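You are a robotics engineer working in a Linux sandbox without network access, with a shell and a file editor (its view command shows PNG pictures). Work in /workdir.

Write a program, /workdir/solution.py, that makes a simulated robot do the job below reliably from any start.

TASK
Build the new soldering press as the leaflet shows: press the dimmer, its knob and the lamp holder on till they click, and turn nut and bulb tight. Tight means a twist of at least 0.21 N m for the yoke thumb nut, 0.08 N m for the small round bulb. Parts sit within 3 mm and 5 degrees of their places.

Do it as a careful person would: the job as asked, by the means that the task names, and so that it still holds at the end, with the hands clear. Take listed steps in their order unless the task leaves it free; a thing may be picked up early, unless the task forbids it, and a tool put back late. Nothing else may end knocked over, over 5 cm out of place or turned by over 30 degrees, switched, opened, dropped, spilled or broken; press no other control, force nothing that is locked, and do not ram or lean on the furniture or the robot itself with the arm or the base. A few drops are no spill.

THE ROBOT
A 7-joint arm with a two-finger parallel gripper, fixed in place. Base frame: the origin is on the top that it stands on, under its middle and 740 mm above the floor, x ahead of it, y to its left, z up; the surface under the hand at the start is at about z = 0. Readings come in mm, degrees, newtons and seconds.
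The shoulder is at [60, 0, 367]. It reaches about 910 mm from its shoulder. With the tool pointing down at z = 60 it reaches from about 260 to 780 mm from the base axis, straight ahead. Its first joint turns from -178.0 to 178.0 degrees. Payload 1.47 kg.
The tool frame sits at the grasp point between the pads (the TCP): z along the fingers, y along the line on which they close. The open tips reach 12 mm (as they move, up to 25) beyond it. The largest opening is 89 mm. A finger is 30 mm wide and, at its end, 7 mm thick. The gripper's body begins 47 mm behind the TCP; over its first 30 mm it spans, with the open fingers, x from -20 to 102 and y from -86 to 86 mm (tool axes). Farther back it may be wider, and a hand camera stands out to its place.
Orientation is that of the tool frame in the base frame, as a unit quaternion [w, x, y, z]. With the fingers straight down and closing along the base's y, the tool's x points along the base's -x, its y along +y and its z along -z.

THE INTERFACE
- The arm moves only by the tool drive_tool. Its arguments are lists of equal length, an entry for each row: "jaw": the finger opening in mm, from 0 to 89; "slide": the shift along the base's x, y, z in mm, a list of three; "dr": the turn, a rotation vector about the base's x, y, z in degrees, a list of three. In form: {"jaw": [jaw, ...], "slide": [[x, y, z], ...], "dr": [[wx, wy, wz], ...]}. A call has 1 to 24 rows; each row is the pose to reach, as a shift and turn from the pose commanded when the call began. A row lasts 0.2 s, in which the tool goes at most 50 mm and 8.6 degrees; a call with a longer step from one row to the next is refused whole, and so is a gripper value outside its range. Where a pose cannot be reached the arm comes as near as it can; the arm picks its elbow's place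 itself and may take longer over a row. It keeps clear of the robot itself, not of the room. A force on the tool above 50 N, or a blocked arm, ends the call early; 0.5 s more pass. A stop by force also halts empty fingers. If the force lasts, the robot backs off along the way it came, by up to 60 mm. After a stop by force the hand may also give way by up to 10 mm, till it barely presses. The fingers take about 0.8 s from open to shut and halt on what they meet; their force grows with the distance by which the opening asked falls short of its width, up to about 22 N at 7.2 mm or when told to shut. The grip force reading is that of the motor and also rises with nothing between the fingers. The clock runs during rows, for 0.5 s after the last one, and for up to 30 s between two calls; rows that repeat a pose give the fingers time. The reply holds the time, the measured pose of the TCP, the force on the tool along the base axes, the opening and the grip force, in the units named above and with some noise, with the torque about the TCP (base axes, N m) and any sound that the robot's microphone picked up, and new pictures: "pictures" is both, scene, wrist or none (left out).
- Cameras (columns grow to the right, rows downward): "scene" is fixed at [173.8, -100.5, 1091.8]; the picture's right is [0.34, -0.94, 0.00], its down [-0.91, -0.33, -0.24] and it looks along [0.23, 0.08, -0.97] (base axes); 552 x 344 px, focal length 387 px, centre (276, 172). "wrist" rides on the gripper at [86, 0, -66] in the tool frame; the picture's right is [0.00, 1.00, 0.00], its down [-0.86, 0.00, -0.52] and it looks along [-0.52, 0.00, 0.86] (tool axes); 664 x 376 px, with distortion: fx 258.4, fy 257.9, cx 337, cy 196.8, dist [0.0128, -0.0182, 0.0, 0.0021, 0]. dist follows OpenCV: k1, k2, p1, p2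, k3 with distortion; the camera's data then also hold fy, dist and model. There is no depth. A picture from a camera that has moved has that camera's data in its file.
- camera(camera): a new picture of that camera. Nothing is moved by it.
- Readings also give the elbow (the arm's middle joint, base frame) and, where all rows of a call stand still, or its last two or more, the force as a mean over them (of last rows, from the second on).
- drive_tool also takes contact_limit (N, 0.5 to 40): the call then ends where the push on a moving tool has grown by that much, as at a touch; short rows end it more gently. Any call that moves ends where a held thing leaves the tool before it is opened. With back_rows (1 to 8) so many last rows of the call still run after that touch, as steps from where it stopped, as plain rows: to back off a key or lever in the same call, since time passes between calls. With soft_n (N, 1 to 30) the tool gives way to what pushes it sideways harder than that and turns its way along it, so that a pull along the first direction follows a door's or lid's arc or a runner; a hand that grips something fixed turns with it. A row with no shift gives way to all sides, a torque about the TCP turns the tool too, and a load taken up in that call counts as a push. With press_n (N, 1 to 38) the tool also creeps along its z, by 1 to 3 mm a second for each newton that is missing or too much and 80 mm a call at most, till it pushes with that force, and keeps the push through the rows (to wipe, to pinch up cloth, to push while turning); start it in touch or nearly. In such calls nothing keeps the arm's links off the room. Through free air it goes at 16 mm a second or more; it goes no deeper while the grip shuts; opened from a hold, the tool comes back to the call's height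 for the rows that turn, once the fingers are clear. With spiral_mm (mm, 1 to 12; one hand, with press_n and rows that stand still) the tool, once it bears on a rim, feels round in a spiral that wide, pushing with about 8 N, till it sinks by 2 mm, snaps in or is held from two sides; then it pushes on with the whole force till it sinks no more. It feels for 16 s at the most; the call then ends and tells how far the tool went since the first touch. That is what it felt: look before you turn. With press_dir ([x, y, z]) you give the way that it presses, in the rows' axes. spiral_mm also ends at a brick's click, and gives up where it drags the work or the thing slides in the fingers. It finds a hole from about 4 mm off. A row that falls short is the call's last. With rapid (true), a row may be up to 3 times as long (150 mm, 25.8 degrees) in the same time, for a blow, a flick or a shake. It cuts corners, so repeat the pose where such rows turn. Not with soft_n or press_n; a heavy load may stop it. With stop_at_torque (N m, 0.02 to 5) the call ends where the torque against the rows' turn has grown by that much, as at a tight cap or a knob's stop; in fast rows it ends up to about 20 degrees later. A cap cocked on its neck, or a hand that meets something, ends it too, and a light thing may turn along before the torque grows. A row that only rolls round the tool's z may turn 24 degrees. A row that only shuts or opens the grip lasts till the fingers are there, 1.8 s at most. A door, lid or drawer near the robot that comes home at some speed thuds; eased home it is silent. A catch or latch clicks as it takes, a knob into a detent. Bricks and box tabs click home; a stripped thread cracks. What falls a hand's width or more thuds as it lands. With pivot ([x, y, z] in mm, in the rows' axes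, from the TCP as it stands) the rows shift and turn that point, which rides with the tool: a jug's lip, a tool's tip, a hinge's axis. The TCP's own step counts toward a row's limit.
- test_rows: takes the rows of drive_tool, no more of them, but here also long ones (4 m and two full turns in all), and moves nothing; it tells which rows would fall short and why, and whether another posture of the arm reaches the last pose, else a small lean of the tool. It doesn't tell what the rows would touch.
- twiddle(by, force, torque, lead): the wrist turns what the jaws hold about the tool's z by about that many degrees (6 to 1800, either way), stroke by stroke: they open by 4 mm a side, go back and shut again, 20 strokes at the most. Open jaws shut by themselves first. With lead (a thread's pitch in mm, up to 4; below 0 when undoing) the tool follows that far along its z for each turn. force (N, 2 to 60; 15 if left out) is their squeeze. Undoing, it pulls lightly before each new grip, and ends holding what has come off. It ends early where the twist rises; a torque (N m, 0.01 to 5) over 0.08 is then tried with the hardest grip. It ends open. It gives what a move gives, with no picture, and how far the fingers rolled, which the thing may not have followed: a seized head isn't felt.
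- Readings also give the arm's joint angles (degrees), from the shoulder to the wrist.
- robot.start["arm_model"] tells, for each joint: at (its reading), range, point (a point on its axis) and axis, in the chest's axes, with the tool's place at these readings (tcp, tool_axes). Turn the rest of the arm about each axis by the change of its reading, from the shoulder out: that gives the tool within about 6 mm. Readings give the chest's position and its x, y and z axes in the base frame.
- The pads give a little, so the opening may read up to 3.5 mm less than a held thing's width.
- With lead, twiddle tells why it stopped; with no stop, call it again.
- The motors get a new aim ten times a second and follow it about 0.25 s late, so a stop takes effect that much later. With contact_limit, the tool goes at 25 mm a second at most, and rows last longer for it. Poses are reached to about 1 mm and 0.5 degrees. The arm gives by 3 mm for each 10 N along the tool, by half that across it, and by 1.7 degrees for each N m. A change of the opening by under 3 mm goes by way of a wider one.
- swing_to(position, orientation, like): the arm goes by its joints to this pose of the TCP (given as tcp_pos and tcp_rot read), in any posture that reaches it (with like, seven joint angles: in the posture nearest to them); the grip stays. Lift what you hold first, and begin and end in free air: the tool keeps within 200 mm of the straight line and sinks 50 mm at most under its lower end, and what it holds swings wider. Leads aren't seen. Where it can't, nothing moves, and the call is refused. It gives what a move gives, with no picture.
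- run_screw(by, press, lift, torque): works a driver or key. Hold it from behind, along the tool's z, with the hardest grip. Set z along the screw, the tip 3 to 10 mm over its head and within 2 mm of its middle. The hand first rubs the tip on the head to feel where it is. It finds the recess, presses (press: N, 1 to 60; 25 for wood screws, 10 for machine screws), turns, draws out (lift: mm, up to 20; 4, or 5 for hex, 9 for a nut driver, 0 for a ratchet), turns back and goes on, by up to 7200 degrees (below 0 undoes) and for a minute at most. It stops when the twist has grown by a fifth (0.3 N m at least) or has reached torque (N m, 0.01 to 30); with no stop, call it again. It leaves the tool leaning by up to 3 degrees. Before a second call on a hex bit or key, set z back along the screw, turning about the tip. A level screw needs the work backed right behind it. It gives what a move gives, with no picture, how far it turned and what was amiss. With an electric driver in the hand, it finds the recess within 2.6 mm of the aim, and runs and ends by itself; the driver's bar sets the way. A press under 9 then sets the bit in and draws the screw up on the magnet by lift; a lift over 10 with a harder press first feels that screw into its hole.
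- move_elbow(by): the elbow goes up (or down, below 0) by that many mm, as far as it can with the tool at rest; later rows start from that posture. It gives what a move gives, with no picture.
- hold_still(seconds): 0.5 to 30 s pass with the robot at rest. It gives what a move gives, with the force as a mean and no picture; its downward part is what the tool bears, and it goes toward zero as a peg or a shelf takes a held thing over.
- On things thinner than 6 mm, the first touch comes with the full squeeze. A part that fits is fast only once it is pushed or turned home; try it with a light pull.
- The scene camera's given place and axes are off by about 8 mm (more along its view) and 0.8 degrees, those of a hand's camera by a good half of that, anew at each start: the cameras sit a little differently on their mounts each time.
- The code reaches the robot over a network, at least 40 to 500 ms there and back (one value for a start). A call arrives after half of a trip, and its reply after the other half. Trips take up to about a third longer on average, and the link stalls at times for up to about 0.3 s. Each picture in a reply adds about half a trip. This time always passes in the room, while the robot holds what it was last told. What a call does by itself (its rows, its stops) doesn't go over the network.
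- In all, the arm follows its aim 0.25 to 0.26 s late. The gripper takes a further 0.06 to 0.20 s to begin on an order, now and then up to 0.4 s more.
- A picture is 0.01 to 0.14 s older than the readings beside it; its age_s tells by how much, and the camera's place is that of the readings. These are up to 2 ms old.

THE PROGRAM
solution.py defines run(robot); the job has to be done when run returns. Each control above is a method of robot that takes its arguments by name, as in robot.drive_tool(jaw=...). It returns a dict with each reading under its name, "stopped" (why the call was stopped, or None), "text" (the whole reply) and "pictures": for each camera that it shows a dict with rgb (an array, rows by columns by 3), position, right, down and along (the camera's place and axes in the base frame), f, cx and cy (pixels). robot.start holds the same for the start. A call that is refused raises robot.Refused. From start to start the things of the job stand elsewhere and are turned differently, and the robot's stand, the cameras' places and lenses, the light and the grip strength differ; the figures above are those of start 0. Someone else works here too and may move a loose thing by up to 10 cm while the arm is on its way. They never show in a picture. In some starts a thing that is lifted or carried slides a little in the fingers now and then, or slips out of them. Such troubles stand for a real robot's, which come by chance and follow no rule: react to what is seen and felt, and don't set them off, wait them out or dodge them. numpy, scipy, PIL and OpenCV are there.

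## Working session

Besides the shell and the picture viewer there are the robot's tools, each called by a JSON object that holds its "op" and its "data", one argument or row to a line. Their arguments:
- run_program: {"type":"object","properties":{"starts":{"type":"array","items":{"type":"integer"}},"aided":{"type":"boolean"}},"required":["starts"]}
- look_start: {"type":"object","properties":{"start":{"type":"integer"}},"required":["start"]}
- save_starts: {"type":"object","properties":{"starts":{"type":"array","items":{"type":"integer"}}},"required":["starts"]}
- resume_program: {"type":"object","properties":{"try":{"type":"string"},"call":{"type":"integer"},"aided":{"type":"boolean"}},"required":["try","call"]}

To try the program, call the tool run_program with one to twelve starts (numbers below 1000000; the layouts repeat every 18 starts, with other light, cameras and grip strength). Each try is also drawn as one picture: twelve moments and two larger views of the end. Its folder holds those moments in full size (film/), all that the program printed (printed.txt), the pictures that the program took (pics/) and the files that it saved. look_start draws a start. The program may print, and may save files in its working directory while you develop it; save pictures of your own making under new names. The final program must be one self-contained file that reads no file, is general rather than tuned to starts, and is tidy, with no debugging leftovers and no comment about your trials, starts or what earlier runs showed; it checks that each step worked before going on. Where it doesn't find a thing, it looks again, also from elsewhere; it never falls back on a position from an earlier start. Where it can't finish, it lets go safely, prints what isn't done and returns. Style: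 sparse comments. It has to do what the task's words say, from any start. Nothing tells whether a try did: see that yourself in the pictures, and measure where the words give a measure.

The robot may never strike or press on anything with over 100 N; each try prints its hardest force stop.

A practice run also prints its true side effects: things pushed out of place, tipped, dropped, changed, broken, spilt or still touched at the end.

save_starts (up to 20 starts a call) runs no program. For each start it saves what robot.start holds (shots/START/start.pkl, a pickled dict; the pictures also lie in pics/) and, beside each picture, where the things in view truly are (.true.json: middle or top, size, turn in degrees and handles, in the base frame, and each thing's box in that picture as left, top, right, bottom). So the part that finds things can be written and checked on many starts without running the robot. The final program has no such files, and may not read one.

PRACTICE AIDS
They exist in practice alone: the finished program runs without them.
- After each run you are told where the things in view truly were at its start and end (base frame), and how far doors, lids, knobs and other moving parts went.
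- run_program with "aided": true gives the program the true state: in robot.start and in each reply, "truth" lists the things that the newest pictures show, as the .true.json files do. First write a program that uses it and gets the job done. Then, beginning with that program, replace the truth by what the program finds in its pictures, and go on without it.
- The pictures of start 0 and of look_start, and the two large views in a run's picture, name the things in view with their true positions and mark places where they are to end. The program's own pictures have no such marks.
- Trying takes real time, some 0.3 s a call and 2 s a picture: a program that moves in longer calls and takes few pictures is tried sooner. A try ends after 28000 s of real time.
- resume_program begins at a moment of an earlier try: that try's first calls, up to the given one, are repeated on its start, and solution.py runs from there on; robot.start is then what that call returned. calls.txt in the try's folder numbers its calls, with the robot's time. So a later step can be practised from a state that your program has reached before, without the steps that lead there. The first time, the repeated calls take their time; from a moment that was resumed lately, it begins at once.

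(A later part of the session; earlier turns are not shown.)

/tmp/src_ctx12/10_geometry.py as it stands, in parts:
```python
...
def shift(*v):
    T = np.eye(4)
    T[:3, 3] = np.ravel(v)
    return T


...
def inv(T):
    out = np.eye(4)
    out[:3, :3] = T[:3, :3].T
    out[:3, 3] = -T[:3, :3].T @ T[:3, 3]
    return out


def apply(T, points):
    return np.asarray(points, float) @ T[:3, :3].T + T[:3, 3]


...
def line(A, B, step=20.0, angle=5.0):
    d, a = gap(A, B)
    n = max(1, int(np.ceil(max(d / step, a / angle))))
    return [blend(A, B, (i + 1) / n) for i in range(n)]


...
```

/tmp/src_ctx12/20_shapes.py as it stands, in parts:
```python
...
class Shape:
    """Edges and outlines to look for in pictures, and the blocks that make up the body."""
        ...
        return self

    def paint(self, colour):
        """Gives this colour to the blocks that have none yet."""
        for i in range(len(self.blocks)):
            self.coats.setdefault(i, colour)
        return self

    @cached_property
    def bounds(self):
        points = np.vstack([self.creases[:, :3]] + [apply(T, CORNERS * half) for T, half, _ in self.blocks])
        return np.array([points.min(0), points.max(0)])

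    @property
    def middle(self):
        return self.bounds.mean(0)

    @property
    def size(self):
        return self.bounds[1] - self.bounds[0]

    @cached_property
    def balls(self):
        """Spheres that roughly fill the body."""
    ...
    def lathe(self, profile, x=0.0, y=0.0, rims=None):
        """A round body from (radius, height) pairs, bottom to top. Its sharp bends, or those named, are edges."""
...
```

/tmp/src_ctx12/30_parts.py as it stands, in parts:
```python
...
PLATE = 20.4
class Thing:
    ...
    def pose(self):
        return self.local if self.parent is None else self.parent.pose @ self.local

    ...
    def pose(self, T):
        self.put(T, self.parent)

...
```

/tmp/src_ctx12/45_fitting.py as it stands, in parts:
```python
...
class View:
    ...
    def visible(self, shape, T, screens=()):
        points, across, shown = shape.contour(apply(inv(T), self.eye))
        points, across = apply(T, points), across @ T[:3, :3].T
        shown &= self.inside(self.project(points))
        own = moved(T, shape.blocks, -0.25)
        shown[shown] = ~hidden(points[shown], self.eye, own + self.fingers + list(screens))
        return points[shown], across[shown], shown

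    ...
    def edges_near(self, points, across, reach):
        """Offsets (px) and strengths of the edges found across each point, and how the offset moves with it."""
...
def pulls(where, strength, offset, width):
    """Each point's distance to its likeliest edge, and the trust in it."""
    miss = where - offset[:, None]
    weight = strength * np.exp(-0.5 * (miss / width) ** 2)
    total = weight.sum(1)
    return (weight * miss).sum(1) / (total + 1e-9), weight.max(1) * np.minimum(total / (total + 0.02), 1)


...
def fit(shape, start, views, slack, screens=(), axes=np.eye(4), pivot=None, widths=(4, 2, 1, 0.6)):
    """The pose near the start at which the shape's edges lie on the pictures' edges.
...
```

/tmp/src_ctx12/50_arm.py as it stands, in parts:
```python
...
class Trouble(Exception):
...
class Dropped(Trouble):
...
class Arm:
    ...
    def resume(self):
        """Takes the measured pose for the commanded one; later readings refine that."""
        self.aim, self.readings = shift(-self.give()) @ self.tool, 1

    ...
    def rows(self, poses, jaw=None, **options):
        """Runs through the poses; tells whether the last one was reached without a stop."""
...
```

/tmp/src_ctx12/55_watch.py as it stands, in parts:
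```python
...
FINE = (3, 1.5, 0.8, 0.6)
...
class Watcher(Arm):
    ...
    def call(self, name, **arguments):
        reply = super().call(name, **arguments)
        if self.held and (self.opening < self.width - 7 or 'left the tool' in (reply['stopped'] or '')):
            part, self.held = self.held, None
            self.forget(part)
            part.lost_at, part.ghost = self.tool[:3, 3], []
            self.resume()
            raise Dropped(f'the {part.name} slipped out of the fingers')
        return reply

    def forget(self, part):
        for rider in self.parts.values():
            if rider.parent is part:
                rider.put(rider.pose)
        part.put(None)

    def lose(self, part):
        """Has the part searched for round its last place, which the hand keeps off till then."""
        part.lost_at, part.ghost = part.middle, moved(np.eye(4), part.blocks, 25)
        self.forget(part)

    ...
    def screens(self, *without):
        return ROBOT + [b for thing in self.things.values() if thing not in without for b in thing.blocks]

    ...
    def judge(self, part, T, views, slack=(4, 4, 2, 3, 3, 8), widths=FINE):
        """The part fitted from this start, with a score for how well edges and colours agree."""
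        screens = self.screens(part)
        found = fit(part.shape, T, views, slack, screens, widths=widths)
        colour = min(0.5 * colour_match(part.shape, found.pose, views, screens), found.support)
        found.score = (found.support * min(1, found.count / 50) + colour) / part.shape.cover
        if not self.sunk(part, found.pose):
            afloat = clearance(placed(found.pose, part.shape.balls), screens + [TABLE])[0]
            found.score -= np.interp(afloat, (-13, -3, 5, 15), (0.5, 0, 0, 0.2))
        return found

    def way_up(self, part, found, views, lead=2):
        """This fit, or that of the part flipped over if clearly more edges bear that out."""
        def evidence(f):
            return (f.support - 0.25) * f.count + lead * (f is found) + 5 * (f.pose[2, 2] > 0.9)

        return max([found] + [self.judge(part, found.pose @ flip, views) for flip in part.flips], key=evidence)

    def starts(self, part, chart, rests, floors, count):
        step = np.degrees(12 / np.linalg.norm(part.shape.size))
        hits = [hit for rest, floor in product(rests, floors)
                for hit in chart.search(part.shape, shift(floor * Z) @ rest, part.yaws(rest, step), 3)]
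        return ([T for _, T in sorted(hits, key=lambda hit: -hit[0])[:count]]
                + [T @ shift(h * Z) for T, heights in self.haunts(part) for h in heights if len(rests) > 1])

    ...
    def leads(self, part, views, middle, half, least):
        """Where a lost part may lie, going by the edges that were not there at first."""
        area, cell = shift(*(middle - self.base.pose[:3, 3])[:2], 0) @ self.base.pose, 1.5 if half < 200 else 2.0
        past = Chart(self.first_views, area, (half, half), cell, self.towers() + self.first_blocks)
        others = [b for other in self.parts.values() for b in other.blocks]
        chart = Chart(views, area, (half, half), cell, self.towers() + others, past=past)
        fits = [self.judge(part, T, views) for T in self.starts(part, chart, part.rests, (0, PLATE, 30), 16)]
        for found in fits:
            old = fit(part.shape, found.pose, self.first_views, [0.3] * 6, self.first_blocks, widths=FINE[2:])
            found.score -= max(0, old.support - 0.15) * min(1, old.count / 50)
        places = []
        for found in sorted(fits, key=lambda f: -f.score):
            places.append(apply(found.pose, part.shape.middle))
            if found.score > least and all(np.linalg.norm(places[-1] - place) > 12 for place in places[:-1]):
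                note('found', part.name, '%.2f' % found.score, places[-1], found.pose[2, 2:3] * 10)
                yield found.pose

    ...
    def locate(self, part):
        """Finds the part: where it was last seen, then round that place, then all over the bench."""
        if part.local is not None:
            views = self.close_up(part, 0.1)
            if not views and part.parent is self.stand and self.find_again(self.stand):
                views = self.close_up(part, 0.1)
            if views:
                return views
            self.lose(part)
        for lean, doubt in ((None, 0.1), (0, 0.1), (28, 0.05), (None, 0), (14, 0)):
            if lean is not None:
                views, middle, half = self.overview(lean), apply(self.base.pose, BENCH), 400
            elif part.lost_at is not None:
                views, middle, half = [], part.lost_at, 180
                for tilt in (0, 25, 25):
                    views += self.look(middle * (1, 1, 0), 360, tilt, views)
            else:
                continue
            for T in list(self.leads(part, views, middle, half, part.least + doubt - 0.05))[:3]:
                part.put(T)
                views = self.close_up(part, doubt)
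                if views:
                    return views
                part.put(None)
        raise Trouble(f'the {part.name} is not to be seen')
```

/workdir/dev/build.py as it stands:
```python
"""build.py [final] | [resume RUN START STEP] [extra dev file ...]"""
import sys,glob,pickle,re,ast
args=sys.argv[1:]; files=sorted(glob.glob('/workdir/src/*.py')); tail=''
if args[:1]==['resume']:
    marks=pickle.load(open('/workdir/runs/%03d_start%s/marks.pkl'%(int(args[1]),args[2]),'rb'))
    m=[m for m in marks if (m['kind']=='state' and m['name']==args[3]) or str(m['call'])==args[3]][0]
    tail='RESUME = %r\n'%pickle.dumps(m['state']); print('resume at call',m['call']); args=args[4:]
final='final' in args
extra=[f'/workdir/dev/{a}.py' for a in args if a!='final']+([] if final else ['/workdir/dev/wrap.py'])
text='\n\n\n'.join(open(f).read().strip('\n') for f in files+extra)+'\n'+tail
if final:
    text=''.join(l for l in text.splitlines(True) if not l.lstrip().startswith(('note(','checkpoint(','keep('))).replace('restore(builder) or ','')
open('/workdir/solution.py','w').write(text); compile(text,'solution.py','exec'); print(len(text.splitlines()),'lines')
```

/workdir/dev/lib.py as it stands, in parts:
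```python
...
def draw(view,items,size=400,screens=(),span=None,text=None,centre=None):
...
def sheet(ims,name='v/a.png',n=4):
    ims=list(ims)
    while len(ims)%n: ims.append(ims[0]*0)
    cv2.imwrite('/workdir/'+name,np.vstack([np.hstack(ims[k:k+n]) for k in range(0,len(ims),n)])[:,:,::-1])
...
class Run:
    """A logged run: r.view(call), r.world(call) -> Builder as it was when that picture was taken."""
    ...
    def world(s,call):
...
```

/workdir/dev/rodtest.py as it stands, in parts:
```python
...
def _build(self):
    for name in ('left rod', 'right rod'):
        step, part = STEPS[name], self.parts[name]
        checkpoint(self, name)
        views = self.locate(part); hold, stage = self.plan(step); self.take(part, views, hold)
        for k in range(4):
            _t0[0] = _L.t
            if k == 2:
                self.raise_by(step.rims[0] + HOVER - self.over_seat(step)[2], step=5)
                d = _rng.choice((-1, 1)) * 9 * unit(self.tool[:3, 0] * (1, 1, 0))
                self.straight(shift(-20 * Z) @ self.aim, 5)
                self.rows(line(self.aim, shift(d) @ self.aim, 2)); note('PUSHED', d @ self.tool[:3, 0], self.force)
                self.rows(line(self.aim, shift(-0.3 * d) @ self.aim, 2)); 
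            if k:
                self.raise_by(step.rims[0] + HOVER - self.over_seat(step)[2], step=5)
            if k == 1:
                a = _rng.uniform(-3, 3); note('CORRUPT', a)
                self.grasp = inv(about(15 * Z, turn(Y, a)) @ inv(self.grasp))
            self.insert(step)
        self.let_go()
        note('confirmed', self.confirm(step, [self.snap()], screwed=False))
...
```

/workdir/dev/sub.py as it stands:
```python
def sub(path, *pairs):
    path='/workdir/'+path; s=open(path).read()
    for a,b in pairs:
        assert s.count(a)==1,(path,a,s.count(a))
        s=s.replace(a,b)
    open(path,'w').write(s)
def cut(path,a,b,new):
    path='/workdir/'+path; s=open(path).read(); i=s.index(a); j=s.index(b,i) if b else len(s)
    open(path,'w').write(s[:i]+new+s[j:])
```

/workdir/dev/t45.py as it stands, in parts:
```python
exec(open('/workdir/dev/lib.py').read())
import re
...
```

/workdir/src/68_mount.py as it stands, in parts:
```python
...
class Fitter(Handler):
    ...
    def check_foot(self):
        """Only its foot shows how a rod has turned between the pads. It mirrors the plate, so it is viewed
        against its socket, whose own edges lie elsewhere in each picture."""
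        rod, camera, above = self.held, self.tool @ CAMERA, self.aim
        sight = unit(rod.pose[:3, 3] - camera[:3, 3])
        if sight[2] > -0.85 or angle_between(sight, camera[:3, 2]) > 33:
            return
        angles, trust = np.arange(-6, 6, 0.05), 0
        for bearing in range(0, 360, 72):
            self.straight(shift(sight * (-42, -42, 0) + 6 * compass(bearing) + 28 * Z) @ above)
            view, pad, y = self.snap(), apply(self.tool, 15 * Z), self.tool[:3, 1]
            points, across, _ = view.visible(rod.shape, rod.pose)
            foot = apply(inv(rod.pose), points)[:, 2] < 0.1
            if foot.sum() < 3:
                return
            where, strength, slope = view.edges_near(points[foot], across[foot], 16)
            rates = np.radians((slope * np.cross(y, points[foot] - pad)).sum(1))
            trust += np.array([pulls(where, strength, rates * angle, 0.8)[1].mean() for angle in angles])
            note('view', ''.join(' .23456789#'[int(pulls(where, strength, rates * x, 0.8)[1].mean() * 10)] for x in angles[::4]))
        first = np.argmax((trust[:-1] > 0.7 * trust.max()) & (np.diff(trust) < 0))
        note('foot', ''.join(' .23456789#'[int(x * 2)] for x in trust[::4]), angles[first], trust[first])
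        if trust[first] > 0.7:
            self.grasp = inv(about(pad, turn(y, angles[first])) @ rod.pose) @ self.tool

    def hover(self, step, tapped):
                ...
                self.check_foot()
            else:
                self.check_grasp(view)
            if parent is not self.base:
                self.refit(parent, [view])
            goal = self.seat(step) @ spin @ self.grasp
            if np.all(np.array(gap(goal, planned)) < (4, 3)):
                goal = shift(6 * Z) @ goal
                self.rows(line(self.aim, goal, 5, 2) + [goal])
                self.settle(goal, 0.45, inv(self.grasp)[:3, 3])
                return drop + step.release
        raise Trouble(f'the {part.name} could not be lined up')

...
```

```bash
cd /workdir && cat > /tmp/e.py <<'E'
exec(open('/workdir/dev/sub.py').read())
cut('src/55_watch.py',"        if self.held and (self.opening < self.width - 7","    def forget",'''        part, loose = self.held, self.opening < max(self.width - 7, 0.75 * self.width)
        gone = 'left the tool' in (reply.get('stopped') or '')
        if part and (loose or gone):
            self.resume()
            if part.slender and self.opening > 6 and not gone:
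                self.grasp, self.width = shift(0, 0, part.shape.size[2] + 8 - self.grasp[2, 3]) @ self.grasp, self.opening
                raise Trouble(f'the {part.name} has slid down to its thin end')
            self.held, part.lost_at, part.ghost = None, self.tool @ inv(self.grasp), []
            self.forget(part)
            raise Dropped(f'the {part.name} slipped out of the fingers')
        return reply

''')
sub('src/55_watch.py',
("part.lost_at, part.ghost = part.middle, moved","part.lost_at, part.ghost = part.pose, moved"),
("views, middle, half = [], part.lost_at, 180","views, middle, half = [], apply(part.lost_at, part.shape.middle), 180"),
("""        fits = [self.judge(part, T, views) for T in self.starts(part, chart, part.rests, (0, PLATE, 30), 16)]
""","""        starts = self.starts(part, chart, part.rests, (0, PLATE, 30), 16) + [part.lost_at] * (part.lost_at is not None)
        fits = [self.judge(part, T, views) for T in starts]
"""))
sub('src/68_mount.py',("sight * (-42, -42, 0)","sight * (-28, -28, 0)"),
("self.rows(line(self.aim, goal, 5, 2) + [goal])","self.rows(line(self.aim, goal, 5, 2) + [goal], contact_limit=8)"))
E
python /tmp/e.py; cat > /tmp/a.py <<'E'
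exec(open('/workdir/dev/lib.py').read())
def ext(part,T,views,b):
    out=[]
    for z in ((-45,-5),(part.shape.size[2]+5,part.shape.size[2]+45)):
        s=Shape(3).lathe([(6,z[0]),(6,z[1])],rims=[])
        t=[]
        for v in views:
            p,a,_=v.visible(s,T,b.screens(part))
            if len(p)>3:
                w,st,_=v.edges_near(p,a,2); t+=list(pulls(w,st,np.zeros(len(p)),0.8)[1])
        out.append((round(float(np.mean(t)),2) if t else None,len(t)))
    return out
def ends(part,T,views,b):
    t=[]
    for v in views:
        p,a,_=v.visible(part.shape,T,b.screens(part))
        if len(p)>3:
            z=apply(inv(T),p)[:,2]; k=(z<0.1)|(z>179)
            if k.any(): w,st,_=v.edges_near(p[k],a[k],2); t+=list(pulls(w,st,np.zeros(k.sum()),0.8)[1])
    return round(float(np.mean(t)),2),len(t)
for s,name,c in ((48,'right rod',543),(48,'right rod',584),(52,'left rod',578),(51,'right rod',754),(51,'right rod',792)):
    r=Run(34,s); cs=sorted(k for k in r.views if k<=c)[-4:]; V=[r.views[k] for k in cs]; b=r.world(c); part=b.parts[name]
    fits=[b.judge(part,part.pose@shift(d*Z),V) for d in (0,-5,5,-10,10)]
    f=b.way_up(part,max(fits,key=lambda f:f.support),V)
    print(s,c,'%.2f'%f.support,ext(part,f.pose,V,b),ends(part,f.pose,V,b),'| first two',ext(part,f.pose,V[:2],b),ends(part,f.pose,V[:2],b))
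E
python /tmp/a.py
```

```text
48 543 0.39 [(0.05, 52), (0.0, 88)] (0.13, 99) | first two [(0.03, 26), (0.0, 52)] (0.21, 48)
48 584 0.59 [(0.01, 102), (0.02, 104)] (0.28, 116) | first two [(0.0, 52), (0.03, 52)] (0.3, 54)
52 578 0.54 [(0.02, 78), (0.01, 78)] (0.31, 84) | first two [(0.02, 52), (0.01, 26)] (0.27, 33)
51 754 0.74 [(0.87, 39), (0.53, 88)] (0.13, 64) | first two [(0.88, 26), (0.5, 51)] (0.12, 36)
51 792 0.63 [(0.85, 52), (0.3, 96)] (0.08, 100) | first two [(0.92, 26), (0.3, 44)] (0.09, 42)
```

```bash
cd /workdir && cat > /tmp/e.py <<'E'
exec(open('/workdir/dev/sub.py').read())
sub('src/55_watch.py',
("""            found.score -= np.interp(afloat, (-13, -3, 5, 15), (0.5, 0, 0, 0.2))
""","""            found.score -= np.interp(afloat, (-13, -3, 5, 15), (0.5, 0, 0, 0.2))
        if part.slender and found.pose[2, 2] < 0.9:
            beyond = fit(part.shape.runs_on, found.pose, views, [0.01] * 6, screens, pivot=T[:3, 3], widths=FINE[3:])
            found.score -= max(0, beyond.support - 0.15)
"""))
sub('src/20_shapes.py',
("""    @cached_property
    def balls(self):""",'''    @cached_property
    def runs_on(self):
        """The outline of a shaft beyond both ends: a strip on the bench has edges there too, a part has none."""
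        r, top = self.flanks[0, 3], self.bounds[1, 2]
        return Shape(3).lathe([(r, -45), (r, -5)], rims=[]).lathe([(r, top + 5), (r, top + 45)], rims=[])

    @cached_property
    def balls(self):'''))
E
python /tmp/e.py; sed -i "s/print(s,c,'%.2f'%f.support,/print(s,c,'%.2f %.2f'%(f.support,f.score),/" /tmp/a.py; python /tmp/a.py | cut -c1-30; awk -F/ '$1>=290 && $1<=530 || !/^[0-9]/' runs/034_start50/notes.txt | grep -v refit | cut -c1-170 | head -60
```

```text
48 543 0.39 0.64 [(0.05, 52), 
48 584 0.59 0.84 [(0.01, 102),
52 578 0.54 0.79 [(0.02, 78), 
51 754 0.74 0.37 [(0.87, 39), 
51 792 0.63 0.43 [(0.85, 52), 
TROUBLE holder: the holder slipped out of the fingers
290/468s close bulb 2 score 1.13 support 0.77 n 170 (0.8 0.9) [1.0 -0.0]
290/468s plan bulb slant 0 hold 4.0 take 0.0 ahead 0.0  [0.0 0.0 61.8]
296/477s before bulb score 0.68 support 0.67 n 94 (0.8 0.1) (0.2 0.3)
303/487s closed 44.7 44.6 27.2 [-0.1 0.1 0.4]
304/487s held bulb 0.51 [-0.2 0.2 0.0]
307/493s drag INJECTED DROP bulb [506.6 -251.1 100.6] in base [91.3 -39.5 100.8]
TROUBLE bulb: the bulb slipped out of the fingers
319/512s seated? holder score 0.79 support 0.58 n 370 [1.0 0.0 0.2] tilt 1.5
319/512s seated? knob score 1.08 support 0.65 n 278 [0.1 -0.2 1.0] tilt 0.5
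319/512s seated? nest score 0.99 support 0.56 n 509 [0.2 -0.5 -0.2] tilt 0.8
319/512s ===== bulb
367/604s found bulb 0.71 [468.4 -217.5 50.5] [10.0]
367/604s found bulb 0.59 [459.0 -223.7 62.5] [10.0]
367/604s found bulb 0.47 [484.4 -206.9 53.2] [3.1]
374/632s close bulb 2 score 0.22 support 0.11 n 149 (8.8 0.9) [1.0 19.6]
380/641s close bulb 2 score 0.21 support 0.14 n 166 (3.2 4.5) [1.0 32.6]
387/651s close bulb 2 score 0.31 support 0.16 n 172 (6.6 4.9) [0.3 43.8]
TROUBLE bulb: the bulb is not to be seen
423/720s seated? holder score 0.79 support 0.57 n 387 [0.8 -0.0 0.5] tilt 1.2
423/720s seated? knob score 1.08 support 0.65 n 278 [0.1 -0.3 1.1] tilt 0.6
423/720s seated? nest score 0.96 support 0.54 n 509 [0.3 -0.6 0.3] tilt 0.9
423/720s ===== bulb
471/817s found bulb 0.69 [469.6 -215.8 50.9] [10.0]
471/817s found bulb 0.59 [459.2 -222.9 63.5] [10.0]
471/817s found bulb 0.46 [483.7 -206.2 53.1] [3.2]
478/842s close bulb 2 score 0.22 support 0.11 n 147 (6.8 0.8) [1.0 19.2]
484/851s close bulb 2 score 0.21 support 0.15 n 164 (2.0 4.2) [1.0 31.9]
491/860s close bulb 2 score 0.28 support 0.14 n 170 (9.0 7.1) [0.4 44.2]
TROUBLE bulb: the bulb is not to be seen
527/938s seated? holder score 0.79 support 0.57 n 386 [1.0 0.4 0.7] tilt 1.7
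527/938s seated? knob score 1.11 support 0.67 n 268 [0.1 -0.2 1.1] tilt 0.7
527/938s seated? nest score 0.96 support 0.53 n 543 [0.1 -0.3 0.5] tilt 1.6
527/938s ===== left rod
TROUBLE right rod: the right rod slipped out of the fingers
TROUBLE right spring: the right spring slipped out of the fingers
TROUBLE carriage: the carriage slipped out of the fingers
Not done: bulb
```

```bash
cd /workdir && cat > /tmp/a.py <<'E'
exec(open('/workdir/dev/lib.py').read())
r=Run(34,50); cs=[c for c in r.views if 307<c<=387]; print(cs)
P=np.array([487,-210,53.])
ims=[draw(r.views[c],[(Shape(),shift(P))],220,span=min(300,260*160/np.linalg.norm(r.views[c].eye-P)),centre=P,text=str(c)) for c in cs]
sheet(ims,n=6)
E
python /tmp/a.py
```

```text
[313, 316, 319, 322, 325, 329, 333, 338, 341, 344, 347, 350, 353, 356, 359, 361, 364, 367, 370, 374, 376, 380, 383, 387]
```

View /workdir/v/a.png

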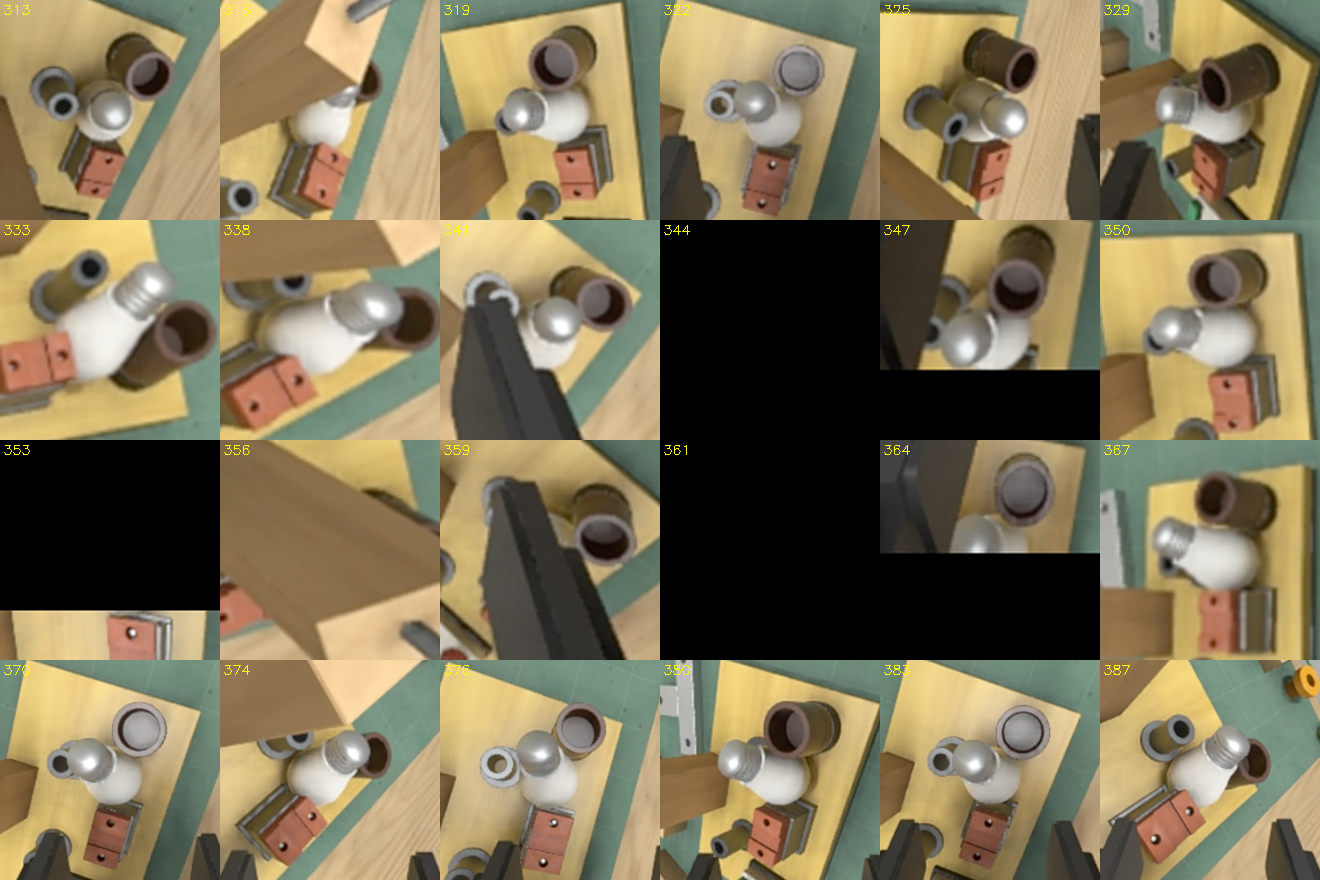

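```bash
cd /workdir && awk 'length>120 && !/^ *note\(/ {print FILENAME": "FNR}' src/*.py; python dev/build.py
```

```text
src/55_watch.py: 53
src/60_grasp.py: 39
2365 lines
```

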